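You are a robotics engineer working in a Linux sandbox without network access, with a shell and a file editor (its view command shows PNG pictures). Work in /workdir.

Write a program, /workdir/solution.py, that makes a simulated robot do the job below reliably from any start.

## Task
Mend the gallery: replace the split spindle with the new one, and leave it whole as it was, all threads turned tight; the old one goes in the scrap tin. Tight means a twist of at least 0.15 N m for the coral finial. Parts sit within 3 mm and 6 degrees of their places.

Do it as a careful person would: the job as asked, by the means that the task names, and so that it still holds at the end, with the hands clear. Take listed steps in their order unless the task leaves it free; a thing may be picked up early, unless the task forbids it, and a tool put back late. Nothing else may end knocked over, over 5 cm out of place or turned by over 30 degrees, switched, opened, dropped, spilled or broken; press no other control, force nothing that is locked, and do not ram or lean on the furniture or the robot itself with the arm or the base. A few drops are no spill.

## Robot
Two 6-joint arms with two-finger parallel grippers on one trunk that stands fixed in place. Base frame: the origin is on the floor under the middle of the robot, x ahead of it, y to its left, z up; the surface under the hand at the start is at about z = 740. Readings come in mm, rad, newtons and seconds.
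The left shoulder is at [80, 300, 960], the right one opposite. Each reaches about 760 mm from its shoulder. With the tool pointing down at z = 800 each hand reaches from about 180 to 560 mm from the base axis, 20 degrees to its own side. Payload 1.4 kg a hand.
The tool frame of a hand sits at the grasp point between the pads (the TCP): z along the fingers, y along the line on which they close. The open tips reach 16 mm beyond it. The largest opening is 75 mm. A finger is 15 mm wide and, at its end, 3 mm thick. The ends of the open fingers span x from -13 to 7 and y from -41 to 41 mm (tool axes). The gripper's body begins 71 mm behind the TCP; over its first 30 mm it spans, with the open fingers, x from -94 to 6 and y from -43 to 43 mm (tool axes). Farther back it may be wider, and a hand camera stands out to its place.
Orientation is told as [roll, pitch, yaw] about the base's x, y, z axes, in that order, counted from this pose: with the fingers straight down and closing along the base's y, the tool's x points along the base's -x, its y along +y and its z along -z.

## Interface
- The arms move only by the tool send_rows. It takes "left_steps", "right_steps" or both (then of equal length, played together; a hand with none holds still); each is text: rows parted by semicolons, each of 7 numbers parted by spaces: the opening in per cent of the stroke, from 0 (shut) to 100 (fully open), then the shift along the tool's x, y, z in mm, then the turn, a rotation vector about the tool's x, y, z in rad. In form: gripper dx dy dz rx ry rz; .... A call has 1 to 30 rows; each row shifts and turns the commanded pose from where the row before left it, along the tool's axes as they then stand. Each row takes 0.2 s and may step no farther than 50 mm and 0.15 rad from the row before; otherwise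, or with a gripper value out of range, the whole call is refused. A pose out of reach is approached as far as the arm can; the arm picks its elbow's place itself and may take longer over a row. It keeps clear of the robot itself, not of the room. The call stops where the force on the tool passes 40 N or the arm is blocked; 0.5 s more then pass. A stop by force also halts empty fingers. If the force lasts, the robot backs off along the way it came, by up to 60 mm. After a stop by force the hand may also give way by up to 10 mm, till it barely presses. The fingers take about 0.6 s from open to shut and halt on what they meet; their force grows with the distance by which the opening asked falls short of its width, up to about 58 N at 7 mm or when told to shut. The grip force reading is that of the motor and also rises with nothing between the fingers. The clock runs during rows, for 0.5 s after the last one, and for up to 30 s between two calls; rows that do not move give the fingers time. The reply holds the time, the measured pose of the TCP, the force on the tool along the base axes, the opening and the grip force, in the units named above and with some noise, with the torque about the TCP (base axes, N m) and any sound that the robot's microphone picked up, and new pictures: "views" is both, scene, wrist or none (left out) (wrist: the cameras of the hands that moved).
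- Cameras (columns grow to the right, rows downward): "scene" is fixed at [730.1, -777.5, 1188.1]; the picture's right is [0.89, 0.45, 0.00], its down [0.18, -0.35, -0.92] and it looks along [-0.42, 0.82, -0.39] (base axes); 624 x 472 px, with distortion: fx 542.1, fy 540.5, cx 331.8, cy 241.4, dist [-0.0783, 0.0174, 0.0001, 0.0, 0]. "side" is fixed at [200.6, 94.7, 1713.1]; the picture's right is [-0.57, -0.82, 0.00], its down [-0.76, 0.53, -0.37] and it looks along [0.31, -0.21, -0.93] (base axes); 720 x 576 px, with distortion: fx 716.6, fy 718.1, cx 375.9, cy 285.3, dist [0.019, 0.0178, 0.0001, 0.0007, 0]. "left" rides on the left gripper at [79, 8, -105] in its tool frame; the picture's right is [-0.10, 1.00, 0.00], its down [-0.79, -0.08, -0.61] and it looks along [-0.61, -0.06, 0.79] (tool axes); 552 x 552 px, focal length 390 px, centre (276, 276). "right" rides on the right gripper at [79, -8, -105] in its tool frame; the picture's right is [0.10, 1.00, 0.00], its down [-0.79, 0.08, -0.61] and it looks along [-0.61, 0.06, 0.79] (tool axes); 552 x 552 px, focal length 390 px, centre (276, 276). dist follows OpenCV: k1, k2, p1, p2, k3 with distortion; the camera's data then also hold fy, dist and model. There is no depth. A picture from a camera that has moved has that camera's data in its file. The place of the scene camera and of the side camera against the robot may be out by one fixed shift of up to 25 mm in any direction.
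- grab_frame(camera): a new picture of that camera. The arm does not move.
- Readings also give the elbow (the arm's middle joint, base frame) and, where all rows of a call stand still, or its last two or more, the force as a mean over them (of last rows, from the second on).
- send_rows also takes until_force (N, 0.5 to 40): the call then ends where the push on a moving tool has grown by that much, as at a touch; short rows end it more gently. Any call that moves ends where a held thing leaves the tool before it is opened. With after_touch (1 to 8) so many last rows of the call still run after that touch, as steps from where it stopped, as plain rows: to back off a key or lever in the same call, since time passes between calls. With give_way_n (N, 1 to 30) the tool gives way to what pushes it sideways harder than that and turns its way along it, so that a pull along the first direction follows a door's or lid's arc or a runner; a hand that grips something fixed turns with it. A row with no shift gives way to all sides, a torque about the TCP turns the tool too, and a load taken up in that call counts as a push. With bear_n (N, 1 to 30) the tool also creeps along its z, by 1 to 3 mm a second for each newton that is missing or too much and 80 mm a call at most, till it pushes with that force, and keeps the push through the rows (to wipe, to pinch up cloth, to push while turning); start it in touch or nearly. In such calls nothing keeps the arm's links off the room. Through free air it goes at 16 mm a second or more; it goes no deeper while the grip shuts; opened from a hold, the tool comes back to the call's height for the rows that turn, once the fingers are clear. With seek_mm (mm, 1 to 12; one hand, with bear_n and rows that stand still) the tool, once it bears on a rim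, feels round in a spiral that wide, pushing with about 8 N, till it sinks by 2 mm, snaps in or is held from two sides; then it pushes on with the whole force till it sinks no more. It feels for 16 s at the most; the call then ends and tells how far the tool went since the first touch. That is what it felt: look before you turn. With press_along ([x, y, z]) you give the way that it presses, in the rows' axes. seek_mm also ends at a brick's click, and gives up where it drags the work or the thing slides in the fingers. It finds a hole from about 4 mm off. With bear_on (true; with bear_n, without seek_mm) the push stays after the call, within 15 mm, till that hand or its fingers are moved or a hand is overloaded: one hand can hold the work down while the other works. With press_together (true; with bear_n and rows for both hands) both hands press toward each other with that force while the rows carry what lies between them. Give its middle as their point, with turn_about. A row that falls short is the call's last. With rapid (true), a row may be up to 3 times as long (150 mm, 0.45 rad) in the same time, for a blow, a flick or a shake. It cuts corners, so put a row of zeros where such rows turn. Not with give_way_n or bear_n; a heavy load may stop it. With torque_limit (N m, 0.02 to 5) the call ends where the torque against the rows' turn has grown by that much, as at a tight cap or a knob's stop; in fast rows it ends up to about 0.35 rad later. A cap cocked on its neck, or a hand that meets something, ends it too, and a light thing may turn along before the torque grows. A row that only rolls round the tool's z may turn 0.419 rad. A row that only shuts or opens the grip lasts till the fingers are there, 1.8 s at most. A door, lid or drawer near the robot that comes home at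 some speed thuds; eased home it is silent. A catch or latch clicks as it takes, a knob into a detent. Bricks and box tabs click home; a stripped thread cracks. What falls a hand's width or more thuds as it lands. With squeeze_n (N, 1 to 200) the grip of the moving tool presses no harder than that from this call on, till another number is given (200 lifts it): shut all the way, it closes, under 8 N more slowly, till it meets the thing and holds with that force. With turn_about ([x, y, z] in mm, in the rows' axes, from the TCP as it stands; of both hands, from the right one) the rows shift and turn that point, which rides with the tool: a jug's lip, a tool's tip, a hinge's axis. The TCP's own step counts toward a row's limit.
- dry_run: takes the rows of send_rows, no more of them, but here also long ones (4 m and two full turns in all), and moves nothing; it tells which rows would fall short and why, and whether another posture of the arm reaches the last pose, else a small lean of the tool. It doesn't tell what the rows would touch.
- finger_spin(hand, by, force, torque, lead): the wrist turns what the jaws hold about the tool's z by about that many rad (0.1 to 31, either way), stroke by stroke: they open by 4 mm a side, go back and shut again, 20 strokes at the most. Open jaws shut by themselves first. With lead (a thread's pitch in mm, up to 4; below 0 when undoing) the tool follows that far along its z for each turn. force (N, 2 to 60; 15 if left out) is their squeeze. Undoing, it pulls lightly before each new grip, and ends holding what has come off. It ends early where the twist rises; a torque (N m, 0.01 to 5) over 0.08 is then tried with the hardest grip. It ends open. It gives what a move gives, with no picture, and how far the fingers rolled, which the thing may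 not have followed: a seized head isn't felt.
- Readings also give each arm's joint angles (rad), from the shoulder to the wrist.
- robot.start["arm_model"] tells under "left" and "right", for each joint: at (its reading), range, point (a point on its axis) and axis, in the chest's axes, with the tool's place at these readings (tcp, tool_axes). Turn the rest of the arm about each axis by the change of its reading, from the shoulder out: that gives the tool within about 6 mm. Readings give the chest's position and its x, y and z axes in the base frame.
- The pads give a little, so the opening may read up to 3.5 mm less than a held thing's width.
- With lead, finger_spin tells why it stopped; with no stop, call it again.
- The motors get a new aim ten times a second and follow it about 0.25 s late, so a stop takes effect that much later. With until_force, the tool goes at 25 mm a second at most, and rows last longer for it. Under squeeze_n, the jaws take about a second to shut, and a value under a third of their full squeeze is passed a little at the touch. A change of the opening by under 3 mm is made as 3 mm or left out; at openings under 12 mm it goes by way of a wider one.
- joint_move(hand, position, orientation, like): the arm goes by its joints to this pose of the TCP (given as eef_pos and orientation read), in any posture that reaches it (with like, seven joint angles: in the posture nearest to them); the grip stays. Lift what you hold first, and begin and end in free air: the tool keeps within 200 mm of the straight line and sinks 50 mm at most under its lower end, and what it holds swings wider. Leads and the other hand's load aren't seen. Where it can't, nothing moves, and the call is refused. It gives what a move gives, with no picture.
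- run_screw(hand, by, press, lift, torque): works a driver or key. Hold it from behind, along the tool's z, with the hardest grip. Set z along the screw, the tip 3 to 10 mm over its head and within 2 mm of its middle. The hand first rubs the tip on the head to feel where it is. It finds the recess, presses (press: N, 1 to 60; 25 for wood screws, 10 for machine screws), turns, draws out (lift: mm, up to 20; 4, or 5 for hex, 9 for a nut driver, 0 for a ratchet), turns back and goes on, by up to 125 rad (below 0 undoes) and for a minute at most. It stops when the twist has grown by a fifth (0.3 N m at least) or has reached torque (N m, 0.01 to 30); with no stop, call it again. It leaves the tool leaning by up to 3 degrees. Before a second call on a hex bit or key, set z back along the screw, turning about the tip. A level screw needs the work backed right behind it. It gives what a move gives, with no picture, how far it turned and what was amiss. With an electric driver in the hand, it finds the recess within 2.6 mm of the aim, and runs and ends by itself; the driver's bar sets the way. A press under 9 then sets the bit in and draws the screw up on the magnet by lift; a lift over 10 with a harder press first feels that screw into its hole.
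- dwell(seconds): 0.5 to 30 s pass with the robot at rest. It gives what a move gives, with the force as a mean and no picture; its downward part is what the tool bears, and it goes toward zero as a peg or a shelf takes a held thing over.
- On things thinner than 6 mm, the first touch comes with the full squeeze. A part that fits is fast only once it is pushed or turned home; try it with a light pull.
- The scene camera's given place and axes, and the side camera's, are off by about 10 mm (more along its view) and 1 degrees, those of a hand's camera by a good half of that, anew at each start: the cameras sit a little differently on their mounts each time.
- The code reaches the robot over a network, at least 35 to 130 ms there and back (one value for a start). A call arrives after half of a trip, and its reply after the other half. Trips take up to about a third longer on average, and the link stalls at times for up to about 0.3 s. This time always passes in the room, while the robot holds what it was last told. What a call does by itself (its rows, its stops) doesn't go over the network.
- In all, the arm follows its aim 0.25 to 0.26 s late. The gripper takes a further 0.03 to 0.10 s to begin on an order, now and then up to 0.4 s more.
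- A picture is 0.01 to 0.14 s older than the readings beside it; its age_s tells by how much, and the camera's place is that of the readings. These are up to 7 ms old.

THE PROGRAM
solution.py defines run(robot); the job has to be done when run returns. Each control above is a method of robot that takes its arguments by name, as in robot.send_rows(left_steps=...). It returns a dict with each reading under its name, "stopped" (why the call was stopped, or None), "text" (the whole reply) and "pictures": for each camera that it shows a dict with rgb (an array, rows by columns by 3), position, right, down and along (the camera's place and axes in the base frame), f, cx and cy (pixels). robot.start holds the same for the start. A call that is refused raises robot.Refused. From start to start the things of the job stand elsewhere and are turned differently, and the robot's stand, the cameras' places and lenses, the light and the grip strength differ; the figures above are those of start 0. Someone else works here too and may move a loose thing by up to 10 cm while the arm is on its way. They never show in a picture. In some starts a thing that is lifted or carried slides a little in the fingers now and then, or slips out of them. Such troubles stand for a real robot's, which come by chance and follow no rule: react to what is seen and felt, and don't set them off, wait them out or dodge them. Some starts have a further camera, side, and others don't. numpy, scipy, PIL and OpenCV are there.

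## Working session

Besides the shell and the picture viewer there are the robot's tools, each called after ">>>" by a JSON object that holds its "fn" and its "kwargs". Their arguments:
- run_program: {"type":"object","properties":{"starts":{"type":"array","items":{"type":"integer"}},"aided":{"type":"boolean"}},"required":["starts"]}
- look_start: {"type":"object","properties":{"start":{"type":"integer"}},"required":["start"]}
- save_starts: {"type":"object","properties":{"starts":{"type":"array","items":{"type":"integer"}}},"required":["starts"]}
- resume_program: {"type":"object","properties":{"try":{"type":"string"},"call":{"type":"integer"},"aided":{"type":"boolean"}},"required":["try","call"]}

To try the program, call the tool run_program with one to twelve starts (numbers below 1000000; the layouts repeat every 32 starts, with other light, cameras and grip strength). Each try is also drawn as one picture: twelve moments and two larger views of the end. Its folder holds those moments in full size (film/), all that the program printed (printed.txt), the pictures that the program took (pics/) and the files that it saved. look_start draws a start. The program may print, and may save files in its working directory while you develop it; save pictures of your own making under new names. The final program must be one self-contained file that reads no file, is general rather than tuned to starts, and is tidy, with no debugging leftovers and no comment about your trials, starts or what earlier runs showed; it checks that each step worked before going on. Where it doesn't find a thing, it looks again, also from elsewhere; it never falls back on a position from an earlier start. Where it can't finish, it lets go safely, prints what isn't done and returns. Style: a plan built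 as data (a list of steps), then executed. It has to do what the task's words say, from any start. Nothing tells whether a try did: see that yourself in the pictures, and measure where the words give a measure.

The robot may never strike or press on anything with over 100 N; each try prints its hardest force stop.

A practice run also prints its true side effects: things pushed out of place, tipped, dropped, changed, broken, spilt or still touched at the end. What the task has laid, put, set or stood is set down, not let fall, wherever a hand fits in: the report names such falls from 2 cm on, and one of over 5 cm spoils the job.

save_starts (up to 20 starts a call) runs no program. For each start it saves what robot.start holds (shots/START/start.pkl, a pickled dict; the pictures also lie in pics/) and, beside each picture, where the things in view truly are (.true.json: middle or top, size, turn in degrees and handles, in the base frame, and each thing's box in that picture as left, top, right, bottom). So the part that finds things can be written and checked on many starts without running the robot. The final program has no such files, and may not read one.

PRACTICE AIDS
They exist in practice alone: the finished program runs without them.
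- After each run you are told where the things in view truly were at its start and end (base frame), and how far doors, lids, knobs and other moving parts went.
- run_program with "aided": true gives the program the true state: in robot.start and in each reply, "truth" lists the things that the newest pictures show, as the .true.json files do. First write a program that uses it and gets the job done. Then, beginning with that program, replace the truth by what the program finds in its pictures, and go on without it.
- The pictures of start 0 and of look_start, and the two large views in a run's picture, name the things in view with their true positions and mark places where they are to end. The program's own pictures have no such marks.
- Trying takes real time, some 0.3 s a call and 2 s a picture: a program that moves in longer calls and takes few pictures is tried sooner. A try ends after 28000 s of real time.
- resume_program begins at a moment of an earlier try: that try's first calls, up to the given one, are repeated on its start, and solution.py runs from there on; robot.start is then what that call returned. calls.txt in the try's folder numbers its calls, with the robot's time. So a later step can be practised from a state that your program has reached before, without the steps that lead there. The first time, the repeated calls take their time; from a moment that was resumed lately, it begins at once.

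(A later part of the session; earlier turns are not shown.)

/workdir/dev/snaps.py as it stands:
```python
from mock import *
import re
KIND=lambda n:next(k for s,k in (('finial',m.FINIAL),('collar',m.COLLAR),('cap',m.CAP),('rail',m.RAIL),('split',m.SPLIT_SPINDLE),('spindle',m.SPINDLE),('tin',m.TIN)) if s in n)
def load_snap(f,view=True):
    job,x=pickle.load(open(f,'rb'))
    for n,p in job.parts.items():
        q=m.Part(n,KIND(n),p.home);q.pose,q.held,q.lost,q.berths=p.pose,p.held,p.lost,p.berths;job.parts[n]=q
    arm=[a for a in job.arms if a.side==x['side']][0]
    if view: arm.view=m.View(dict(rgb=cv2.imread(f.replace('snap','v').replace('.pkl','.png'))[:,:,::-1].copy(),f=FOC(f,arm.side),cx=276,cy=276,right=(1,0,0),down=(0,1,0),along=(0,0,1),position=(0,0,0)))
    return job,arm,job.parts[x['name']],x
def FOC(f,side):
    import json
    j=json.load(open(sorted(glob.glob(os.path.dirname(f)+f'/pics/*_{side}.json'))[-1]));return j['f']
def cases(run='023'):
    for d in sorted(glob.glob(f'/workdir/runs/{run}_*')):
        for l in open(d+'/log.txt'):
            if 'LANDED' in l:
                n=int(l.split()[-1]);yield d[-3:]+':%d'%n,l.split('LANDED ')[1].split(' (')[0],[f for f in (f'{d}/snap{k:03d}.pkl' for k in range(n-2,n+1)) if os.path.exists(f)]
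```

```bash
cd /workdir; sed -n 1,400p src/e_job.py
```

```text
# ---------------------------------------------------------------- choosing poses

HEADINGS = np.arange(-15, 196, 15)
CAUTIONS = (1.0, 0.55)          # the shares of the usual room and reserve of reach that will do
PITCH, THREAD = 1.0, 5.5        # of the finials' threads: the mm a turn, and how far they are engaged
SWING, WRIST_PACE = 0.36, 24    # of a stroke, in rad and mm a row
TIGHT = 0.27                    # N m as read; the joints' friction takes up to 0.1 of that


def hand_pose(point, heading, tilt):
    """The tool with its pads at a point and its fingers leaning forward along a heading."""
    return shift(*point) @ turn(z=heading) @ turn(y=-np.asarray(tilt)) @ DOWN @ inv(shift(*PAD))


def top_grasp(kind, tilt, along=0):
    """The tool's pose on a part, in the part's frame, heading along its x."""
    if kind.grip_height:
        return hand_pose((along, 0, kind.grip_height), 0, tilt)
    pose = hand_pose((0, 0, 0), 0, tilt)
    corner = carry(pose, FINGER_CORNER)
    return shift(*((-np.interp(tilt, (0, 15, 30, 45), (5.3, 4.4, 2, 0)), 0, 0.3) - corner)) @ pose


def plain_grasps(kind):
    """The grasps on a part that stands upright, and how awkward each of them is."""
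    if kind.round:
        tilt, along, side = np.arange(0, 51, 5), np.zeros(11), 0
    else:
        tilt, along, side = grid(range(0, 31, 5), range(-60, 61, 20), (0, 180))
    return (turn(z=side) @ np.array([top_grasp(kind, *each) for each in zip(tilt, along)]),
            0.8 * abs(tilt - 10 * kind.round) + 0.2 * abs(along))


def any_grasps(kind, pose):
    """The grasps on a part that has fallen, and how awkward each of them is."""
    if kind.round:
        step, depths = (10, (0, 0.6, 1)) if kind.grip_height else (4, [1])
        tilt, height, shallow = grid(range(-180, 180, step), kind.girdles, depths)
        grasps = hand_pose((0, 0, height), 0, tilt) @ shift(*np.outer(np.subtract(PAD, FINGERTIP), shallow))
        return grasps, 0.4 * abs(height - kind.girdles[0]) + 15 * shallow ** 2
    roll = 90 * round(np.degrees(np.arctan2(*pose[2, 1:3])) / 90)
    tilt, along, side = grid(range(-30, 51, 10), range(-150, 151, 15), (0, 180))
    low = np.ptp(carry(turn(x=roll), kind.solid.corners)[:, 2]) / 2
    grasps = shift(*kind.middle) @ turn(x=-roll) @ hand_pose((along, 0, max(11 - low, 3)), side, tilt)
    return grasps, 0.2 * abs(tilt) + 0.2 * abs(along)


def on_its_support(part, x, y):
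    """The covariance of a resting part that may have slid by so much."""
    if abs(part.pose[2, :3]).max() > 0.9999:
        return spread((x, y, 0.02), (0.02, 0.02, 1.5))
    return spread((x, y, 0.7), 1.5 if lying(part.pose) else 0.7)


def hover(part, pose):
    """The pose over this one in which a part is clear of its stud, its socket or its neighbours."""
    return shift(z=max(part.kind.entry + 14 - pose[2, 3], 25) if part.threaded(pose) else 25) @ pose


def merit(arm, poses, rise=0.0, part=None, opening=STROKE, caution=1.0):
    """How well an arm can take these poses and rise from them; -inf where it cannot."""
    room, worth = clearance(arm.obstacles(), poses, HAND_BALLS), np.full(poses.shape[:-2], -np.inf)
    free = room > 14 * caution - 7
    for pose in arm.scene.blocked:
        free &= norm(carry(poses - pose, HAND_BALLS[-4:, :3]), axis=-1).max(-1) > 35
    fingers = np.vstack([finger_balls(opening + 6 * caution), finger_balls(max(opening - 14 * caution, 0))[:8]])
    free[free] = clearance(arm.obstacles(but=part), shift(z=2) @ poses[free], fingers) > 0
    if free.any():
        joints, margin = arm.joints_for(np.array([poses[free], shift(z=rise) @ poses[free]]))
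        ease = 60 * np.minimum(margin.min(0), 0.4) + np.minimum(room[free], 15) - 3 * abs(joints[0, :, 5])
        worth[free] = np.where(margin.min(0) > 0.09 * caution, ease, -np.inf)
    return worth


def best_of(options, complaint=''):
    """The choice of the highest worth among (worth, choice) pairs."""
    worth, choice = max(options, key=lambda option: option[0], default=(-np.inf, None))
    if worth == -np.inf:
        raise Trouble(complaint)
    return choice


def best_heading(arm, part, places, grasps, caution=1.0):
    """For each grasp: its best merit on the part in one of these places, and the part's pose for it."""
    places = np.reshape(places, (-1, 1, 4, 4))
    poses = (places @ turn(z=np.arange(0, 360, 15) if part.kind.round else [0])).reshape(-1, 4, 4)
    worth = merit(arm, poses @ np.array(grasps)[:, None], (hover(part, poses[0]) - poses[0])[2, 3],
                  part, part.kind.span(grasps[0]) + 14 * caution, caution)
    worth -= 40 * abs(poses @ np.array(grasps)[:, None])[..., 2, 1]    # fingers level
    worth -= 0.07 * norm((poses - part.home)[:, :3, 3], axis=1) + 0.3 * poses[:, 2, 3]    # near, and low down
    return worth.max(1), poses[worth.argmax(1)]


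def best_laying(arm, part, floor, grasps, caution=1.0):
    """For each grasp of a spindle: the best merit of a pose that holds it leaning on a floor, and that pose."""
    poses = hand_pose(np.add(floor, (0, 0, 15)), *grid(HEADINGS, range(-20, 51, 5)))
    leaning = lean(poses @ inv(grasps)[:, None])
    worth = merit(arm, poses, 60, part, 30, caution) + np.minimum(leaning, 50) + leaning / 10
    worth[(leaning < 29 * caution) | (leaning > 91)] = -np.inf
    worth[abs(carry(grasps, PAD)[:, 2] - part.kind.grip_height) > 9 / caution] = -np.inf
    return worth.max(1), poses[worth.argmax(1)]


def pushings(arm, part, way):
    """The poses of the shut fingers close behind a part: of each the merit, the pose and the stroke of a push."""
    middle, floor = carry(part.pose, part.kind.middle), carry(part.pose, part.kind.solid.corners)[:, 2].min()
    depth, _ = cast(moved(shift(*200 * unit(way) - middle) @ part.pose, part.shapes), unit(way)[None])
    heading, about_x, about_y, back = grid(range(-45, 226, 15), range(0, 46, 9), range(-40, 41, 10), range(2, 17, 2))
    poses, fingers = turn(about_x, about_y) @ hand_pose((0, 0, 0), heading, 0), finger_balls(0)
    poses[:, :3, 3] += middle - np.outer(200 - depth + back, unit(way)) - carry(poses, FINGERTIP)
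    poses[:, 2, 3] += floor + 2 - carry(poses, fingers[:, :3])[..., 2].min(1)
    gap = clearance(moved(part.pose, part.shapes), poses, np.vstack([fingers, fingers - (0, 0, 3, 0)]))
    room = clearance(arm.obstacles(but=part), shift(z=2) @ poses, fingers, 3) + np.minimum(gap, 3)
    room[(abs(gap - 2.5) > 2.5) | (clearance(arm.obstacles(), poses, HAND_BALLS) < 1)] = -np.inf
    poses, gap, room = (each[np.argsort(lean(poses @ DOWN) / 100 - room)[:600]] for each in (poses, gap, room))
    strokes = way + np.outer(gap + 6, unit(way))
    path = np.array([poses @ shift(z=-20), poses, shift(*strokes.T / 2) @ poses, shift(*strokes.T) @ poses])
    return zip(merit(arm, path, 20, part, -2, CAUTIONS[-1]).min(0) + 8 * room, poses, strokes)


def way_out(arm, part, grip):
    """The steepest way in which the hand can lift a part freely, as the shift for each mm of height."""
    if not part.astray or part.threaded(part.pose):
        return np.array([0, 0, 1])
    slant, angle = grid((0, 0.3, 0.6, 1, 1.5), np.radians(range(0, 360, 30)))
    ways = np.c_[slant * np.cos(angle), slant * np.sin(angle), np.ones(len(slant))]
    balls = np.vstack([HAND_BALLS, finger_balls(arm.opening), part_balls(part, inv(grip))])
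    room = clearance(arm.obstacles(but=part), shift(*np.multiply.outer(ways.T, (12, 18, 25, 35))) @ part.pose @ grip, balls)
    return ways[np.argmax(np.minimum(room.min(1), 2.5) - slant)]


class Turning:
    """A hand that turns a finial on its stud, stroke by stroke, between two headings."""

    def __init__(self, arms, finial, elsewhere):
        """Choose the arm and the grasp that are quickest and also serve for the finial's other place."""
        tilts, options = np.arange(0, 51, 5), []
        grasps = np.array([top_grasp(FINIAL, tilt) for tilt in tilts])
        for arm in arms:
            headings = bearing(finial.home[:3, 3] - arm.shoulder) + np.arange(-102, 103, 6)
            worth = merit(arm, finial.home @ turn(z=headings) @ grasps[:, None], 16, finial, 40)
            for grip, row, there in zip(grasps, worth, best_heading(arm, finial, elsewhere, grasps)[0]):
                degrees_a_row = np.degrees(min(SWING, WRIST_PACE / norm(carry(grip, WRIST_POINT)[:2])))
                for first, after in np.flatnonzero(np.diff(np.r_[0, row > 12, 0])).reshape(-1, 2):
                    low, high = headings[first], headings[after - 1]
                    rows_a_turn = 360 * (2 / degrees_a_row + 26 / (high - low + 1))
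                    options.append((row[first:after].mean() + there - rows_a_turn / 2, (arm, grip, low, high)))
        self.finial = finial
        self.arm, self.grip, self.low, self.high = best_of(options, f'no hand can turn the {finial.name}')
        self.middle, self.turns_a_stroke = (self.low + self.high) / 2, (self.high - self.low) / 360
        log('  turning', self.arm.side, lean(self.grip @ DOWN), self.low, self.high)

    @property
    def height(self):
        """How far the finial stands over its seat."""
        return (self.finial.pose - self.finial.home)[2, 3]

    def swing(self, heading, rise=0.0, ease=(5, 2)):
        """Turn the hand about the stud to a heading."""
        hand = self.arm.pose_at(self.arm.aim) @ inv(self.grip)
        now = (bearing(hand[:, 0]) - self.middle + 180) % 360 + self.middle - 180
        poses = shift(z=np.linspace(0, rise, 16)) @ self.finial.pose @ turn(z=np.linspace(now, heading, 16))
        self.finial.pose = shift(z=rise) @ self.finial.pose
        return self.arm.glide(*poses @ self.grip, pace=WRIST_PACE, swing=SWING, ease=ease)

    def reach(self, heading):
        """Swing the open fingers to a heading, and see how high the finial stands."""
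        arm, finial = self.arm, self.finial
        arm.grip(FINIAL.width + 14)
        self.swing(heading).go(rapid=True)
        for _ in range(3):
            arm.look()
            fit = arm.sight(finial, finial.pose, spread((0.4, 0.4, 2), 2 if self.height > 4 else 0.3))
            if fit.share < SEEN:
                finial.lost = True
                raise Trouble(f'the {finial.name} is not on its stud')
            finial.pose = shift(z=max(0, (fit.pose - finial.home)[2, 3])) @ finial.home
            aim = finial.pose @ turn(z=heading) @ self.grip
            log('  height', (fit.pose - finial.home)[:3, 3], 'lean', lean(fit.pose), 'miss', (arm.pose - aim)[:3, 3], 'drift', arm.errors[DRIFT][[0, 1, 5]] * [1, 1, 57])
            if (abs(arm.pose - aim)[:3, 3] < (2.5, 2.5, 3)).all():
                break
            arm.descend(aim).go()

    def comes_up(self):
        """Pull lightly on the finial, and tell whether it rises."""
        arm, here = self.arm, self.arm.pose
        arm.glide(shift(z=7) @ here, pace=4).pause().go()
        log('  rise', (arm.pose - here)[2, 3])
        if (arm.pose - here)[2, 3] > 3.2:
            return True
        arm.glide(here).pause()
        return False

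    def tighten(self):
        """Turn on in small steps with a firm grip, till the twist is read twice in a row."""
        for _ in range(6):
            self.reach(self.high)
            self.arm.grip(0).go(squeeze_n=45)
            twists = [0]
            for heading in np.arange(self.high - 5, self.low, -5):
                self.swing(heading, ease=[2]).go()
                twists.append(self.arm.read('ft_torque')[2])
                if min(twists[-2:]) > TIGHT:
                    return
        raise Trouble(f'the {self.finial.name} does not get tight')


# ---------------------------------------------------------------- the job

# Where the right hand waits and looks round from, in the robot's frame: point, heading, tilt.
LOOKOUTS = [((270, -370, 1050), 42, 32), ((310, -250, 1060), 15, 28), ((260, -130, 1060), 65, 30),
            ((300, -380, 1060), -15, 28)]
DABS = [(0, 0, 0)] * 2 + [(radius * np.cos(angle), radius * np.sin(angle), 0.2 * radius * np.sin(2 * angle))
                          for radius, angle in zip(np.linspace(1.2, 3.2, 10), 2.4 * np.arange(10))]
ON_BASE = [(x, -68, BASE_TOP) for x in (0, -60, 60, -110, 110, -136, 136)]
ON_BOARD = [(-210, -130, 0), (190, -140, 0), (-200, -185, 0), (-260, -110, 0)]
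OPEN_PLACES = {CAP: [(0, -150, 8), (0, -190, 8)], RAIL: [ON_BASE[0], (0, -76, BASE_TOP), (0, -198, 8)],
               **dict.fromkeys((FINIAL, COLLAR, SPINDLE, SPLIT_SPINDLE), ON_BASE + ON_BOARD)}
PUSHES = {(0, -1, 0): (80, 56, 44, 36, 28, 20, 12), (0, 1, 0): (12,),
          **dict.fromkeys([(1, 0, 0), (-1, 0, 0)], (130, 80, 50, 30, 14))}


class Job:
    def __init__(self, robot):
        self.scene = Scene()
        self.parts, self.arms = self.scene.parts, self.scene.arms
        self.arms += [Arm(robot, side, self.scene) for side in ('right', 'left')]
        for side, x in zip(('left', 'right'), POSTS):
            self.scene.add(f'{side} finial', FINIAL, shift(x, 0, 130))
            self.scene.add(f'{side} collar', COLLAR, shift(x, 0, 123))
        self.scene.add('cap', CAP, shift(z=114))
        self.scene.add('rail', RAIL, shift(z=POST_TOP))
        for x in SOCKETS:
            self.scene.add(f'spindle at {x}', SPINDLE, shift(x, 0, BASE_TOP - 10))

    @staticmethod
    def lookout(arm, index=0):
        (x, y, z), heading, tilt = LOOKOUTS[index]
        sign = 1 if arm.side == 'right' else -1
        return arm.chain.inverse(hand_pose((x, sign * y, z), sign * heading, tilt))[0]

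    def use(self, arm):
        """An arm comes to the work; the other makes way, unless it holds something."""
        for other in self.arms:
            if other is not arm and other.at_work and not other.part:
                other.travel(joints=self.lookout(other))
            other.at_work = other is arm or other.part is not None
        return arm

    @property
    def busy_arm(self):
        return next((arm for arm in self.arms if arm.part), None)

    def nearest_arm(self, point):
        return self.busy_arm or min(self.arms, key=lambda arm: norm((point - arm.shoulder)[:2]) - 60 * arm.at_work)

    # ------------------------------------------------------------ finding things

    @staticmethod
    def guess_gallery(eye, view):
        """The gallery's pose in the robot's frame that best explains the colours in a view."""
        probes = [('teal', 1.0, [(x, y, 38) for x in range(-150, 151, 60) for y in (-88, -55, -20)]),
                  ('teal', -1.0, [(x, -125, 20) for x in range(-150, 151, 100)]
                   + [(x, y, 30) for x in (-195, 195) for y in (-80, -20)]),
                  ('oak', 0.6, [(x, 0, 120) for x in range(-120, 121, 40)]),
                  ('coral', 0.4, [(x, 0, 150) for x in POSTS])]
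        xs, ys = np.mgrid[250:680:10, -480:481:10].reshape(2, -1)
        options = []
        for heading in range(-180, 1, 6):
            poses, score = shift(xs, ys, BOARD_HEIGHT) @ turn(z=heading), 0
            for paint, weight, points in probes:
                seen = carry(eye @ poses, points)
                score += weight * (sample(view.map(paint, 4), view.pixels(seen)) * view.shows(seen)).mean(1)
            options.append((score.max(), poses[score.argmax()]))
        return best_of(options)

    def find_gallery(self):
        for arm in self.arms:
            arm.glide(shift(z=90) @ arm.pose).follow(np.linspace(arm.aim, self.lookout(arm), 20), ease=EASE).go()
        for arm in self.arms[::-1]:
            if not any(self.survey(self.use(arm), index) for index in range(len(LOOKOUTS))):
                raise Trouble('the gallery is not to be seen')

    def survey(self, arm, index):
        """Look for the gallery from a lookout and then from nearer; tell whether it is found."""
        arm.follow(np.linspace(arm.aim, self.lookout(arm, index), 20), ease=EASE).go()
        view = arm.picture()
        arm.assume(inv(self.guess_gallery(arm.mount @ inv(arm.chain.forward(arm.joints)), view)))
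        if not arm.take_bearings(view, 0.4):
            return False
        point = carry(arm.base, (350, -150 if arm.side == 'right' else 150, 1010))
        arm.travel(hand_pose(point, bearing((0, 40, 0) - point), 15))
        return arm.take_bearings(arm.picture(), 1.5)

    def views_of(self, points, arm=None, but=None, count=3):
        """Look at these points from one side after the other, and yield the arm each time."""
        points = np.array(points, float)
        middle = points.mean(0)
        arm = self.use(arm or self.nearest_arm(middle))
        heading, tilt, away = grid(HEADINGS, (0, 12, 24, 36), (190, 250, 320, 400))
        aims = carry(inv(arm.mount), np.outer(away, GAZE))
        poses = hand_pose(middle, heading, tilt) @ shift(*(PAD - aims).T)
        worth = merit(arm, poses) - away / 10
        worth[clearance(arm.obstacles(), poses, np.vstack([HAND_BALLS, finger_balls(STROKE)])) < 25] = -np.inf
        arm.opening = arm.opening if arm.part else STROKE
        hand = moved(arm.mount, finger_shapes(arm.opening) + [(PALM, SAME)])
        others = self.scene.everything(but) + arm.trunk()
        others += self.busy_arm.hand() if self.busy_arm not in (None, arm) else []
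        for index in np.flatnonzero(worth > -np.inf):
            eye = arm.mount @ inv(poses[index])
            seen = carry(eye, points)
            depth, _ = cast(moved(eye, others) + hand, unit(seen))
            worth[index] += 150 * np.mean(arm.view.shows(seen * [1.1, 1.1, 1]) & (depth > norm(seen, axis=1) - 18))
        sides = unit((poses @ inv(arm.mount))[:, :3, 3] - middle)
        for _ in range(count):
            index = best_of(zip(worth, range(len(worth))), 'there is no place to look from')
            worth -= 80 * np.maximum(1 - norm(sides - sides[index], axis=1) / 0.6, 0)
            if arm.route(arm.joints_for(poses[index])[0]) is not None:
                arm.travel(poses[index])
            arm.look()
            yield arm

    def find_split_spindle(self):
        """The split spindle is the one that is much browner than the rest."""
        bellies = np.array([[(x, 0, z) for z in range(55, 80, 4)] for x in SOCKETS])
        for arm in self.views_of(bellies.mean(1)):
            hue = np.median(sample(arm.view.hue, arm.view.pixels(carry(arm.eye, bellies))), 1)
            *_, second, first = np.argsort(hue[:, 0])
            log('hue', hue[:, 0])
            if hue[first, 0] - hue[second, 0] > 0.1:
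                old = self.parts.pop(f'spindle at {SOCKETS[first]}')
                self.scene.add('split spindle', SPLIT_SPINDLE, old.home)
                return
        raise Trouble('no spindle looks split')

    def find_new_spindle(self):
        new = Part('new spindle', SPINDLE, self.parts['split spindle'].home)
        for arm in self.views_of([(x, y, z) for x, y in RACK_HOLES for z in (20, 80)]):
            fit = max((arm.sight(new, shift(x, y, 4), spread((3, 3, 0.7), 1)) for x, y in RACK_HOLES),
                      key=lambda fit: fit.share)
            if fit.share > 0.6:
                new.pose, self.parts[new.name] = fit.pose, new
                return
        raise Trouble('the new spindle is not to be seen')

    def find_tin(self):
        self.scene.add('tin', TIN, shift(-300, 20))
        self.locate(self.parts['tin'])

    def confirm(self, arm, part, doubt=4.0, may_be_hidden=False):
        """Check in a new picture that a part rests where it is thought to, and note its pose."""
        arm.look()
        fit = arm.sight(part, part.pose, on_its_support(part, doubt if part.kind.round else 1.0, doubt))
        log('  confirm', part.name, untwist(fit.pose) * [1, 1, 1, 57, 57, 57])
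        if may_be_hidden and not fit.count:
            return
        if fit.share < SEEN:
            part.lost = True
            raise Trouble(f'the {part.name} is not where it should be')
        if not part.seated:
            part.pose = fit.pose

    def spot(self, arm, part):
        """Look for a part in the newest picture, where it was and anywhere else; tell whether it is found."""
        fit = arm.sight(part, part.pose, on_its_support(part, 5, 5))
        if part.lost or not fit.sure or fit.share < 0.7:
            part.lost = part.astray = True
            fit = self.examine(arm, part, [fit] + arm.sightings(part))
        if fit:
            part.pose, part.lost = self.scene.settled(part, fit.pose), False
            log('  spot', part.name, carry(part.pose, part.kind.middle), lean(part.pose), untwist(fit.pose) * [1, 1, 1, 57, 57, 57], fit.share)
        return not part.lost

    def examine(self, arm, part, fits):
        """Follow up sightings from two more sides, and tell the one that bears out best, if any."""
        fits = [fit for fit in fits if fit.sure and self.scene.overlap(part, fit.pose[None]) < 4.6]
        fits = sorted(fits, key=lambda fit: -fit.evidence)[:8]
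        if not fits:
            return None
        evidence, shares = np.array([fit.evidence for fit in fits]) / 2, 0
        for arm in self.views_of(carry(fits[0].pose, part.kind.solid.corners[::5]), arm, part, 2):
            fits = [arm.sight(part, fit.pose, fit.cov + spread(0.8, 0.3)) for fit in fits]
            evidence += [fit.evidence for fit in fits]
            shares += np.array([(fit.share * fit.count, fit.count + 1) for fit in fits])
        matched, count = shares[evidence.argmax()]
        log('  examine', evidence, matched, count)
        return fits[evidence.argmax()] if matched > 0.6 * count + 10 else None

    def locate(self, part):
        """Find a part anew: where it was, then round that place, then all over the board."""
        middle = carry(part.pose, part.kind.middle)[:2]
        squares = sorted(((x, y) for x in range(-330, 331, 165) for y in (-170, -10)),
                         key=lambda square: norm(square - middle))
        xs, ys = np.mgrid[-90:91:90, -90:91:90].reshape(2, -1)
        areas = [] if part.lost else [carry(part.pose, [part.kind.solid.low, part.kind.solid.high])]
        areas += [self.scene.ground(x + xs, np.minimum(y + ys, 100)) for x, y in [middle] + squares]
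        if not any(self.spot(arm, part) for area in areas for arm in self.views_of(area, but=part, count=2)):
            raise Trouble(f'the {part.name} is not to be seen')

    def part(self, name):
```

```bash
cd /workdir; sed -n 401,640p src/e_job.py
```

```text
        """The part of this name, found again if it has been lost."""
        if self.parts[name].lost:
            self.locate(self.parts[name])
        return self.parts[name]

    # ------------------------------------------------------------ taking and putting

    def takings(self, part, pose, choice, caution):
        """For each arm that can take a part in a pose: the arm, and the worths, the part's poses and the grasps."""
        (grasps, awkward), kind, alike = choice, part.kind, SAME
        if kind.long and part.astray:
            alike = turn(x=(0, -8, 8))    # the shutting fingers roll it that far
        elif kind.either_way_up and lying(pose):
            alike = turn(x=(0, 180))
        for arm in self.arms:
            worth, poses = best_heading(arm, part, pose @ kind.about_middle(alike), grasps, caution)
            some = worth > -np.inf
            if some.any():
                yield arm, (worth - awkward + 4 * arm.at_work)[some], poses[some], grasps[some]

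    def fetch(self, part, goal, judge=best_heading):
        """Take a part with the arm and the grasp that serve best for a move to the goal."""
        for _ in range(6):
            if part.held:
                return self.busy_arm
            at_one_go = lying(part.pose) and not part.kind.stands_alone
            choice = any_grasps(part.kind, part.pose) if at_one_go else plain_grasps(part.kind)
            for caution in CAUTIONS:
                options = [(each, (arm, *way))
                           for arm, worth, poses, grasps in self.takings(part, part.pose, choice, caution)
                           for each, *way in zip(worth + judge(arm, part, goal, grasps)[0], poses, grasps)
                           if each > -np.inf]
                if options:
                    return self.take(part, *best_of(options), caution)
            if not any(remedy(part) for remedy in [self.push, self.turn_up][::-1 if lying(part.pose) else 1]):
                break
            self.locate(part)
        raise Trouble(f'no hand can move the {part.name}')

    def stages(self, part, angles):
        """The poses at these leans in which a part can be let go in the open, and those in which it then rests."""
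        kind, others = part.kind, self.scene.shapes(lambda other: other is not part)
        places = shift(*np.transpose(OPEN_PLACES[kind]))[:, None] @ turn(z=range(0, 360, 180 if kind.long else 15))
        pairs = [[kind.resting(kind.tipped(side * each)) for each in (angle, angles[0])]
                 for angle in angles for side in (1, -1)]
        poses = (places[:, :, None, None] @ pairs).reshape(-1, 2, 4, 4)
        return poses[clearance(others, poses[:, 0], part_balls(part, SAME)) > 12].swapaxes(0, 1)

    def prospects(self, part, poses):
        """How well a round part that lies in each of these poses could be stood up."""
        kind, best = part.kind, np.full(len(poses), -80.0)
        grasps, awkward = any_grasps(kind, SAME)
        goals = self.stages(part, kind.releases[0])[0] if kind.stands_alone else part.home @ turn(z=range(0, 360, 15))
        for arm in self.arms:
            there = merit(arm, shift(z=1) @ goals @ grasps[:, None], 25, part, kind.width - 4, CAUTIONS[-1])
            for grasp, worth in zip(grasps, there.max(1, initial=-np.inf) - awkward):
                if worth > -np.inf:
                    here = merit(arm, poses @ turn(z=(0, 180))[:, None] @ grasp, 25, part, kind.width + 8, CAUTIONS[-1])
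                    best = np.maximum(best, here.max(0) + worth)
        return best

    def turn_up(self, part):
        """Put a part that rests awkwardly in an open place, as nearly upright as can be; tell whether there is a way."""
        kind = part.kind
        takings = {caution: list(self.takings(part, part.pose, any_grasps(kind, part.pose), caution))
                   for caution in CAUTIONS}
        for angles, caution_there, caution in product(kind.releases, CAUTIONS, CAUTIONS):
            (stages, rests), options = self.stages(part, angles), []
            if not (len(stages) and takings[caution]):
                continue
            liking = self.prospects(part, rests) / 2 if kind.round and angles[0] else 0
            liking -= 0.3 * abs(lean(stages) - angles[0]) + abs(stages - part.pose)[:, :3, 3] @ (0.03, 0, 0.1)
            for arm, worth, poses, grasps in takings[caution]:
                there = liking + merit(arm, shift(z=1) @ stages @ grasps[:, None], 25, part,
                                       kind.span(grasps[0]) - 4, caution_there)
                options += [(each, (arm, stages[index], way)) for each, index, *way
                            in zip(worth + there.max(1), there.argmax(1), poses, grasps) if each > -np.inf]
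            if options:
                arm, stage, way = best_of(options)
                log('  turn up', arm.side, lean(stage).round(), stage[:3, 3], caution, caution_there)
                self.let_settle(self.take(part, arm, *way, caution), stage, stage @ way[1])
                return True
        return False

    def let_settle(self, arm, stage, pose):
        """With the hand over a pose, lower the held part as far as in the stage, and let it tip as it will."""
        part = arm.part
        arm.travel(shift(z=25) @ pose)
        self.check_load(arm)
        lowest, ground = carry(np.array([arm.load, stage]), part.kind.solid.corners)[..., 2].min(1)
        arm.descend(shift(z=(arm.pose - pose)[2, 3] + ground - lowest - 1) @ pose).go()
        arm.put_down(arm.load)
        part.lost = True
        arm.grip(arm.span + 14).pause(3).rise(45).go()

    def push(self, part):
        """Push a part with the shut fingers to where it is easier to grip; tell whether there is a way."""
        def ease(pose):
            choice = any_grasps(part.kind, pose) if lying(pose) or part.kind.long else plain_grasps(part.kind)
            return max((worth.max() + 30 * caution for caution in CAUTIONS
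                        for _, worth, _, _ in self.takings(part, pose, choice, caution)), default=-100)

        start, to_beat, options = part.pose, ease(part.pose) + 10, []
        for direction, lengths in PUSHES.items():
            gain = -np.inf
            for way in np.outer(lengths, direction):
                end = self.scene.slid(part, way)
                if end is not None and (gain := max(ease(end), gain - 20)) > to_beat:
                    options += [(worth / 2 + gain - abs(norm(way) - 36) / 5, (arm, way, *each))
                                for arm in self.arms for worth, *each in pushings(arm, part, way)]
        if not any(worth > -np.inf for worth, _ in options):
            return False
        arm, way, pose, stroke = best_of(options)
        log('  push', arm.side, way, stroke, carry(pose, FINGERTIP), pose[:3, 2])
        up = pose[:3, 2] / pose[2, 2]
        self.use(arm).opening = 40
        arm.travel(shift(*40 * up) @ pose)
        self.confirm(arm, part)
        pose = shift(*(part.pose - start)[:2, 3]) @ pose
        part.pose, part.lost = shift(*way) @ start, True
        arm.grip(0).descend(shift(*16 * up) @ pose, up=up).go()
        pose = shift(*(shift(*16 * up) @ pose - arm.pose)[:2, 3] / 2) @ pose
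        arm.glide(pose, shift(*stroke) @ pose, pace=3).pause(2).go()
        arm.glide(shift(*stroke + 45 * up - 6 * unit(way)) @ pose, pace=8, ease=[4]).go()
        return True

    def take(self, part, arm, pose, grasp, caution=1.0):
        """Grip a part, which rests in this pose or one like it, and lift it clear."""
        alike = inv(part.pose) @ pose
        grip, span, (allowance, miss) = alike @ grasp, part.kind.span(grasp), np.zeros((2, 3))
        self.use(arm).opening = span + 14 * caution
        up = way_out(arm, part, grip)
        arm.travel(shift(*up * (35 if lying(pose) else part.kind.headroom)) @ part.pose @ grip)
        self.confirm(arm, part)
        for _ in range(4):
            arm.descend(shift(*allowance) @ part.pose @ grip, max(9, miss[2] + 9), up).go()
            self.confirm(arm, part, 1.0, may_be_hidden=True)
            miss = (arm.pose - part.pose @ grip)[:3, 3]
            if (abs(miss) < (1.3, 1.3, 2 if lying(pose) else 1.6 if part.kind.grip_height else 0.9)).all():
                break
            allowance -= ((0.4, 0.4, 0.7) if miss[2] < 6 else (0.8, 0.8, 0)) * miss.clip(-4, 4)
        if miss[2] > 6:
            self.scene.blocked.append(part.pose @ grip)
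            raise Trouble(f'the fingers do not get round the {part.name}')
        least, most = (0.6 * span - 1, span + 5) if lying(pose) else (span - 3.4, span + 1 + 3 * part.astray)
        arm.grip(least - 3).go(squeeze_n=200)
        if not (least < arm.read('opening') < most and arm.read('gripper_force') > 4):
            part.lost = True
            raise Trouble(f'the fingers have missed the {part.name}')
        arm.take_up(part, part.pose @ alike, grasp)
        self.lift(arm, shift(*25 * up[:2]) @ part.pose @ alike)
        self.check_load(arm)
        return arm

    def lift(self, arm, pose):
        """Draw the held part up till it is clear over a pose, and work it loose if it catches."""
        aim = hover(arm.part, pose) @ inv(arm.hold)
        for size in (0, 4):
            arm.glide(aim, pace=6, ease=[4]).stir(aim, size).go()
            if (aim - arm.pose)[2, 3] < 9:
                return
        raise Trouble(f'the {arm.part.name} is stuck')

    def check_load(self, arm, witness=None):
        """See in a new picture where the held part is, and tell the height of its foot."""
        arm.look()
        if witness:
            witness.look()
            arm.look_at_load(witness)
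            log('  witness', untwist(arm.load) * [1, 1, 1, 57, 57, 57])
        if not arm.still_holds() or not arm.look_at_load():
            raise Trouble(f'the {arm.part.name} does not sit in the fingers')
        log('  load', arm.part.name, untwist(arm.load) * [1, 1, 1, 57, 57, 57], 'lean', lean(arm.load).round(1))
        return arm.foot

    def bring(self, arm, pose):
        """Carry the held part over a pose, and tell that pose turned the way in which it is put."""
        worth, poses = best_heading(self.use(arm), arm.part, pose, [inv(arm.hold)], 0.5)
        pose = best_of(zip(worth, poses), f'the hand cannot put the {arm.part.name} there')
        arm.travel(hover(arm.part, pose) @ inv(arm.hold))
        return pose

    def let_go(self, arm, pose):
        """Open the fingers round a part that rests in this pose, rise, and see that it stays."""
        part = arm.part
        arm.glide(arm.pose).pause().grip(part.kind.width + 12)
        arm.put_down(pose)
        arm.rise(part.kind.headroom).go()
        self.confirm(arm, part, 2.0)

    def set_down(self, arm, place=None):
        """Put the held part down in a place, or else in a berth."""
        pose = self.bring(arm, self.scene.free_berths(arm.part) if place is None else place)
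        self.check_load(arm)
        arm.descend(shift(z=-3) @ pose @ inv(arm.hold), 12).go()
        self.let_go(arm, shift(*(arm.load - pose)[:2, 3]) @ pose)

    def lay_down(self, arm, floor, tin=None):
        """Lay the held spindle down: it is leant over, stood on the floor and lowered about its foot."""
        part, length = arm.part, arm.part.kind.grip_height
        end = best_of(zip(*best_laying(arm, part, floor, inv(arm.hold)[None], 0.5)),
                      f'the hand cannot lay the {part.name} there')
        axis, last = (end @ arm.hold)[:3, 2], np.arccos(12 / length)
        arc = [shift(*unit(axis[:2]) * length * (np.sin(angle) - np.sin(last)),
                     length * (np.cos(angle) - np.cos(last))) @ end
               for angle in np.linspace(min(np.arccos(axis[2]), last), last, 8)]
        arm.travel(shift(z=38) @ arc[0])
        self.check_load(arm)
        if tin:
            self.confirm(arm, tin)
        arm.glide(arc[0], pace=8, ease=[5]).go()
        arm.grip(0).glide(*arc, pace=3).go(squeeze_n=9)
        lying = shift(z=part.kind.width / 2) @ turn(z=bearing(axis)) @ turn(y=90) @ shift(z=-length)
        arm.put_down(shift(*floor) @ lying)
        arm.grip(part.kind.width + 14).rise(60, 15).go(squeeze_n=200)
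        arm.look()
        self.spot(arm, part)

    def enter(self, arm, pose, depths, witness=None):
        """Start the held part on its stud or in its socket: dab round the place till it sinks past the rim."""
        rim, allowance = arm.part.kind.entry, np.zeros(2)
        pose = shift(z=rim - pose[2, 3]) @ pose
        for *dab, skew in DABS:
            self.check_load(arm, witness)
            place = shift(*dab + allowance) @ pose @ turn(z=skew)
            arm.descend(shift(z=-7) @ place @ inv(arm.hold), 15)
            for depth in depths:
                arm.glide(shift(z=-depth - 4.5) @ place @ inv(arm.hold), pace=2).go()
                log('  dab', np.round(dab, 1), depth, arm.load[:3, 3], arm.foot)
                if arm.load[2, 3] > rim - depth or self.check_load(arm, witness) > rim - depth:
                    break
            else:
                return
            allowance -= 0.3 * ((arm.load - pose)[:2, 3] - dab).clip(-2, 2)
            arm.glide(shift(z=8) @ pose @ inv(arm.hold), pace=6, ease=[4]).go()
        raise Trouble(f'the {arm.part.name} will not go in')

    def press_home(self, arm, pose, witness=None):
        """Press the held part down to a pose, and work it to and fro if it catches."""
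        for size in (0, 3, 5, 7):
```

```bash
cd /workdir; sed -n 641,859p src/e_job.py; cat /tmp/g0.txt /tmp/g1.txt
```

```text
            aim = shift(z=-4) @ pose @ inv(arm.hold)
            arm.glide(aim, pace=3).stir(aim, size).go()
            lack = self.check_load(arm, witness) - pose[2, 3]
            log('  press', size, 'lack', lack)
            if lack < 2:
                return
            if lean(arm.load) > 3 and not arm.part.kind.round:
                break
        raise Trouble(f'the {arm.part.name} will not go down')

    # ------------------------------------------------------------ the steps for plain parts

    def take_off(self, name, berths):
        part = self.part(name)
        part.berths = berths
        if not part.berthed:
            self.set_down(self.fetch(part, self.scene.free_berths(part)))

    def put_on(self, name):
        """Put a part in its home. The ends of a long one are watched by the other hand's camera."""
        part, witness = self.part(name), None
        if part.seated:
            return
        if not part.kind.round and not part.held:
            self.locate(part)
        arm = self.fetch(part, part.home)
        pose = self.bring(arm, part.home)
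        if not part.kind.round:
            other, sign = (self.arms[1], -1) if arm is self.arms[0] else (self.arms[0], 1)
            witness = next(self.views_of([(sign * x, -15, z) for x in (-140, 90, 165) for z in (100, 165)], other))
        self.enter(arm, pose, (2.5, 7), witness)
        self.press_home(arm, pose, witness)
        self.let_go(arm, part.home)

    def check_spindles(self):
        """See that all spindles stand in their sockets, and put back any that does not."""
        row = [part for part in self.parts.values() if part.kind is SPINDLE]
        arm = next(self.views_of([(x, 0, z) for x in SOCKETS for z in (50, 108)]))
        for part in row:
            part.lost |= part.seated and arm.sight(part, part.home, spread(0.5, 1)).share < SEEN
        for part in sorted(row, key=lambda part: not part.held):
            self.put_on(part.name)

    def scrap(self, name):
        tin = self.parts['tin']
        if not self.busy_arm:
            self.locate(tin)
        part = self.part(name)
        floor = carry(tin.pose, (0, 0, TIN_FLOOR))
        if part.held or not self.in_tin(part) or any(self.takings(part, part.pose, any_grasps(part.kind, part.pose), 1.0)):
            self.lay_down(self.fetch(part, floor, best_laying), floor, tin)
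        if not self.in_tin(self.part(name)):
            raise Trouble(f'the {name} is not in the tin')

    def in_tin(self, part):
        return TIN.solid.gap(carry(inv(self.parts['tin'].pose) @ part.pose, part.kind.middle)) < 0

    # ------------------------------------------------------------ the steps for the finials

    def come_to(self, turning):
        """Bring the open fingers round a finial that stands on its stud."""
        arm, finial = self.use(turning.arm), turning.finial
        finial.pose, arm.opening = shift(z=turning.height) @ finial.home, FINIAL.width + 14
        aim = finial.pose @ turn(z=turning.middle) @ turning.grip
        arm.travel(shift(z=FINIAL.headroom) @ aim)
        self.confirm(arm, finial, 1.0)
        finial.pose = shift(z=turning.height) @ finial.home
        arm.descend(aim)

    def unscrew(self, name, berths):
        finial = self.part(name)
        if finial.held or not finial.over_home(finial.pose):
            return self.take_off(name, berths)
        finial.berths = berths
        turning = Turning(self.arms, finial, self.scene.free_berths(finial))
        arm = turning.arm
        self.come_to(turning)
        for turned in np.arange(0, 10, turning.turns_a_stroke):
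            turning.reach(turning.low)
            arm.grip(FINIAL.width - 6)
            turning.swing(turning.high, PITCH * turning.turns_a_stroke).go(rapid=True, squeeze_n=200)
            if max(turning.height, PITCH * turned) > THREAD - 0.3 and turning.comes_up():
                break
        else:
            raise Trouble(f'the {name} does not come off')
        finial.pose = shift(z=THREAD) @ finial.home
        arm.take_up(finial, arm.pose @ inv(turning.grip), turning.grip)
        arm.rise(14, 6).go()
        self.check_load(arm)
        self.set_down(arm)

    def screw_on(self, name):
        """Start a finial on its stud, run it down with a light grip, and tighten it."""
        finial = self.part(name)
        if finial.held or not finial.over_home(finial.pose):
            arm = self.fetch(finial, finial.home)
            self.enter(arm, self.bring(arm, finial.home), (2.7,))
            self.let_go(arm, shift(z=THREAD) @ finial.home)
        turning = Turning(self.arms, finial, finial.home)
        arm, turns_to_spare = turning.arm, 1.1
        self.come_to(turning)
        for _ in np.arange(0, turning.height / PITCH + 4, turning.turns_a_stroke):
            turning.reach(turning.high)
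            turns_to_spare -= turning.turns_a_stroke * (turning.height < 0.6)
            arm.grip(0)
            turning.swing(turning.low, -min(turning.height, PITCH * turning.turns_a_stroke)).go(rapid=True, squeeze_n=12)
            if turns_to_spare < 0:
                break
        turning.tighten()
        arm.grip(FINIAL.width + 14).go(squeeze_n=200)
        turning.reach(turning.middle)
        arm.rise(FINIAL.headroom).go()
        if turning.height > 2:
            raise Trouble(f'the {name} is tight but stands proud')

    def clear_away(self):
        self.use(None)

    # ------------------------------------------------------------ after a step has failed

    def recover(self):
        """Take stock of what the hands hold, and bring them up into free air."""
        for arm in self.arms:
            arm.start_afresh(arm.chain.inverse(arm.told, arm.joints)[0])
            arm.take_readings(arm.robot.dwell(seconds=0.5))
            part = arm.part
            if part and not arm.still_holds():
                x, y = arm.load[:2, 3]
                carried_off = norm((x, y) - part.pose[:2, 3]) > 30
                part.lost = True
                arm.put_down(shift(*self.scene.ground([x], [y])[0]) if carried_off else part.pose)
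            if arm.part:
                pose = arm.load
                if part.over_home(pose):
                    pose = shift(*pose[:3, 3]) @ turn(z=bearing(pose[:, 0]))
                arm.glide(pose @ inv(arm.hold), pace=6, swing=0.02).go(squeeze_n=200)
                self.lift(arm, pose)
            elif arm.at_work:
                self.withdraw(arm)

    def withdraw(self, arm):
        arm.grip(np.clip(arm.read('opening'), 40, STROKE)).go(squeeze_n=200)
        if clearance(arm.obstacles(), arm.pose[None], finger_balls(arm.opening)) < 15:
            arm.rise(40).go()

    def put_away(self):
        """Put down what a hand still holds."""
        self.recover()
        arm = self.busy_arm
        if arm and arm.part.berths:
            self.set_down(arm)
        elif arm:
            self.lay_down(arm, ON_BASE[0])

    def release(self):
        """Leave a part that is stuck where it is."""
        if arm := self.busy_arm:
            arm.put_down(arm.load)
            self.withdraw(arm.glide(arm.pose))


ASIDE = [(side * x, y, z) for side in (-1, 1)
         for x, y, z in ((135, -75, BASE_TOP), (85, -75, BASE_TOP), (240, -70, 0), (195, -150, 0), (265, -140, 0))]
ON_BATTENS = [(0, -150, 8)]
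ON_CAP = [(0, -150, 17)]

PLAN = [
    ('find_gallery',),
    ('find_split_spindle',),
    ('find_new_spindle',),
    ('find_tin',),
    ('unscrew', 'right finial', ASIDE),
    ('take_off', 'right collar', ASIDE),
    ('unscrew', 'left finial', ASIDE),
    ('take_off', 'left collar', ASIDE),
    ('take_off', 'cap', ON_BATTENS),
    ('take_off', 'rail', ON_CAP),
    ('scrap', 'split spindle'),
    ('put_on', 'new spindle'),
    ('check_spindles',),
    ('put_on', 'rail'),
    ('put_on', 'cap'),
    ('put_on', 'left collar'),
    ('screw_on', 'left finial'),
    ('put_on', 'right collar'),
    ('screw_on', 'right finial'),
    ('clear_away',),
]
WAY_OUT = [('put_away',), ('release',), ('clear_away',)]
REMEDIES = [None, 'recover', 'recover', 'put_away', 'recover']    # what goes before each attempt at a step


def attempt(robot, job, action, *details):
    """Do a step, again if it goes wrong, and tell whether it has worked."""
    for remedy in REMEDIES:
        try:
            if remedy:
                getattr(job, remedy)()
            getattr(job, action)(*details)
            return True
        except (Trouble, robot.Refused) as trouble:
            log('TROUBLE', trouble, [x.name for x in __import__('traceback').extract_tb(trouble.__traceback__)])
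            print(f'{words(action, *details)}: {trouble}')
    return False


def words(action, name='', *_):
    return f"{action.replace('_', ' ')} {name}".strip()


def run(robot):
    job = Job(robot)
    for number, step in enumerate(PLAN):
        if not attempt(robot, job, *step):
            print('Not done:', '; '.join(words(*step) for step in PLAN[number:]))
            for step in WAY_OUT:
                attempt(robot, job, *step)
            return
    print('The gallery is mended.')
ok  2:307 cap [   0 -116    8] L24 h0 l st9 z[0.5 0.4] DRAG[  0 -20] take r180/-0/0 c1.0 @[0 0 7] 28s
ok  1:298 cap [   2 -119   10] L27 h0 l st9 z[0.3 0.3] DRAG[  0 -20] take r180/-0/0 c1.0 @[0 0 7] 20s
```

```bash
cd /workdir; sleep 120; cat /tmp/g0.txt /tmp/g1.txt; cat dev/t25.py; cat dev/par.sh; ps aux | grep t25 | grep -v grep
```

```text
ok  2:307 cap [   0 -116    8] L24 h0 l st9 z[0.5 0.4] DRAG[  0 -20] take r180/-0/0 c1.0 @[0 0 7] 28s
ok  4:311 cap [ -5 -30  44] L0 h0 l st8 z[0.5 0.6] DRAG[  0 -44] take r180/0/-8 c1.0 @[ 0  0 11] UP0.0 r180/-0/0 [   0. -150.]; take r-0/-0/0 c1.0 @[0 0 7] 107s
ok  1:298 cap [   2 -119   10] L27 h0 l st9 z[0.3 0.3] DRAG[  0 -20] take r180/-0/0 c1.0 @[0 0 7] 20s
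ok  3:311 cap [ -5 -60  44] L0 h0 r st10 z[0.  0.6] DRAG[  0 -20] take r180/0/-8 c1.0 @[ 0  0 11] UP0.0 r180/-0/0 [   0. -150.]; take r-0/-0/0 c1.0 @[0 0 7] 105s
ok  25:295 cap [ -3 -72  44] L0 h1 take r-179/0/-8 c1.0 @[ 0  0 11] UP0.0 r180/-0/0 [   0. -150.]; take r180/-0/0 c1.0 @[0 0 7] 8s
"""offline: can the recorded drops be picked and righted? t24.py names half"""
from snaps import *
R={**pickle.load(open('/workdir/tmp/poses_fin0.pkl','rb')),**pickle.load(open('/workdir/tmp/poses_fin1.pkl','rb'))}
want,half=sys.argv[1].split(','),int(sys.argv[2])
class Done(Exception): pass
def ht(a,P):
    y=P[:3,1];h=np.degrees(np.arctan2(-y[0],y[1]));return f"{a.side[0]}{h:.0f}/{np.degrees(np.arctan2(-P[2,0],-P[2,2])):.0f}/{np.degrees(np.arcsin(P[2,1])):.0f}"
def take(s,part,arm,pose,grip,caution=1.):
    arm.opening=part.kind.span(grip)+14*caution;up=m.way_out(arm,part,m.inv(part.pose)@pose@grip)
    out.append(f'take {ht(arm,pose@grip)} c{caution} @{m.carry(grip,m.PAD).round().astype(int)}'+(f' up{up[:2].round(1)}' if abs(up[:2]).max()>0 else ''));S.grip=grip;S.arm=arm
    if S.stage: raise Done
m.Job.take=take
def lg(*a):
    if a[0]=='  turn up': S.stage=('up',a[2],sys._getframe(1).f_locals['stage'])
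    if a[0]=='  push': S.stage=('drag',a[2]);out.append(f'{a[1][0]} st{m.norm(a[3]-a[2]):.0f} z{a[5][:2].round(1)}');raise Done
m.log=lg
def topple(k,st):
    if k.long:
        r=np.degrees(np.arctan2(*st[2,1:3]));lim=np.degrees(np.arctan2(k.width,k.solid.high[2]));r2=0 if abs(r)<lim else np.sign(r)*90 if abs(r)<180-lim else 180
        return m.shift(*m.carry(st,k.middle)[:2],m.carry(st,k.solid.corners)[:,2].min())@k.resting(m.turn(z=m.bearing(st[:,0]))@m.turn(x=r2))
    l=m.lean(st);l2={m.FINIAL:0 if l<21 else 80 if l<110 else 137,m.COLLAR:0 if l<74 else 90 if l<92 else 180}.get(k,90)
    return m.shift(*m.carry(st,k.middle)[:2],m.carry(st,k.solid.corners)[:,2].min())@k.resting(m.turn(z=m.bearing(st[:,2]))@m.turn(y=l2))
C=[(296,7,'cap',(-10,-103.8,13.7),90,0),(298,7,'cap',(2,-118.7,9.7),-26.8,0),(307,7,'cap',(0,-116.2,8.5),-23.7,0),(311,7,'cap',(-5,-59.8,44.45),0,0),(311,7,'cap',(-5,-30,44.45),0,0),(298,7,'cap',(-5,-110,4.45),0,0),
(290,8,'rail',(-11,-111.7,7),0,0),(290,8,'rail',(-11,-102,7),0,0),(295,8,'rail',(-5,-54,47),180,0),(295,8,'rail',(-5,-68,47),180,0),(294,11,'new spindle',(38,-128,8),90,5),(311,11,'new spindle',(-64,-111,8),90,10),(311,11,'new spindle',(24,-100,8),90,0),
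(290,4,'right collar',(176,-33,3.5),180,0),(290,4,'right collar',(176,-33,3.5),0,0),(290,4,'right collar',(180,0,3.5),0,0),(291,4,'right collar',(140,-100,3.5),0,0),(291,4,'right collar',(120,-22,43.5),0,0),(292,6,'left collar',(-165,-50,3.5),0,0),
(292,6,'left collar',(-60,-98,3.5),0,0),(289,3,'right finial',(180,-20,12.4),80,70),(289,3,'right finial',(110,-109,12.4),80,0),(288,5,'left finial',(-110,-25,52.4),80,0),(288,5,'left finial',(-115,-22,57),0,0),(296,7,'cap',(-1,-19,54),90,0),(295,7,'cap',(-3,-72,44.45),0,1.3),(294,6,'left collar',(-89,-63,43.5),180,0)]
R={}
for i,(st,k,name,mid,L,h) in enumerate(C):
    if half<2 and i%2!=half or not any(w in name or w==str(i) for w in want): continue
    tag=f'{i}:{st}';t0=time.process_time()
    job=[j for kk,j in (pickle.load(open(f,'rb')) for f in glob.glob(f'/workdir/runs/024_start{st}/ck*.pkl')) if kk==k][0];job.scene.blocked=[]
    for n,p in job.parts.items():
        q=m.Part(n,KIND(n),p.home);q.pose,q.berths=(q.home if p.seated else m.shift(50*np.sign(p.pose[0,3])*(abs(abs(p.pose[:2,3])-(200,72)).max()<9))@p.pose),p.berths;job.parts[n]=q
    if 'tin' not in job.parts: job.scene.add('tin',m.TIN,m.shift(-300,20))
    part=job.parts[name];R[tag]=m.shift(*mid)@m.turn(z=h)@part.kind.tipped(L)@m.shift(*-part.kind.middle)
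    part.pose=job.scene.settled(part,R[tag]);part.astray=True;out=[tag,name,m.carry(part.pose,part.kind.middle).round().astype(int),'L%.0f'%m.lean(part.pose),'h%.0f'%m.bearing(part.pose[:,0 if part.kind.long else 2])];ok=False
    if len(sys.argv)>3:
        for way in np.array(m.PUSHES):
            end=job.scene.slid(part,way)
            if end is not None: print(way[:2],'%.0f'%max((w.max() for _,w,_,_ in job.takings(part,end,m.any_grasps(part.kind,end),.55)),default=-100),['%.0f'%m.best_pushing(a,part,way)[0] for a in job.arms],end='; ')
        print([(p.name,p.pose[:2,3].round()) for p in job.parts.values() if not p.seated])
    for k in range(4):
        S.stage=None
        try:
            if 'split' in name: job.fetch(part,m.carry(job.parts['tin'].pose,(0,0,4)),m.best_laying)
            else: job.fetch(part,part.home)
            ok=True;break
        except Done:
            if S.stage[0]=='drag': part.pose=job.scene.levelled(part,m.shift(*S.stage[1])@part.pose) if S.stage[1][1] else m.shift(*S.stage[1])@part.pose;out.append(f'DRAG{S.stage[1][:2]}')
            else: st=S.stage[2];out.append(f'UP{S.stage[1]} {ht(S.arm,st@S.grip)} {st[:2,3].round()};');part.pose=topple(part.kind,st)
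        except m.Trouble as e: break
    if not ok or len(out)>6 or 'c1.0' not in out[-1] or len(sys.argv)>3: print('ok ' if ok else 'BAD',*out,f'{time.process_time()-t0:.0f}s',flush=True)
    else: print('plain')
#!/bin/bash
export OMP_NUM_THREADS=1; timeout 570 python3 $1 $2 0 $3 > /tmp/g0.txt 2>&1 & timeout 570 python3 $1 $2 1 $3 > /tmp/g1.txt 2>&1; wait
cat /tmp/g0.txt /tmp/g1.txt | grep -c ^plain; cat /tmp/g0.txt /tmp/g1.txt | grep -v ^plain | tr -s ' '
agent     9805  0.0  0.1   5260  4152 ?        S    09:35   0:00 /bin/bash ./par.sh t25.py 24,25,26,1,2,3,4
agent     9806  0.0  0.0   7696  3284 ?        S    09:35   0:00 timeout 570 python3 t25.py 24,25,26,1,2,3,4 0
```

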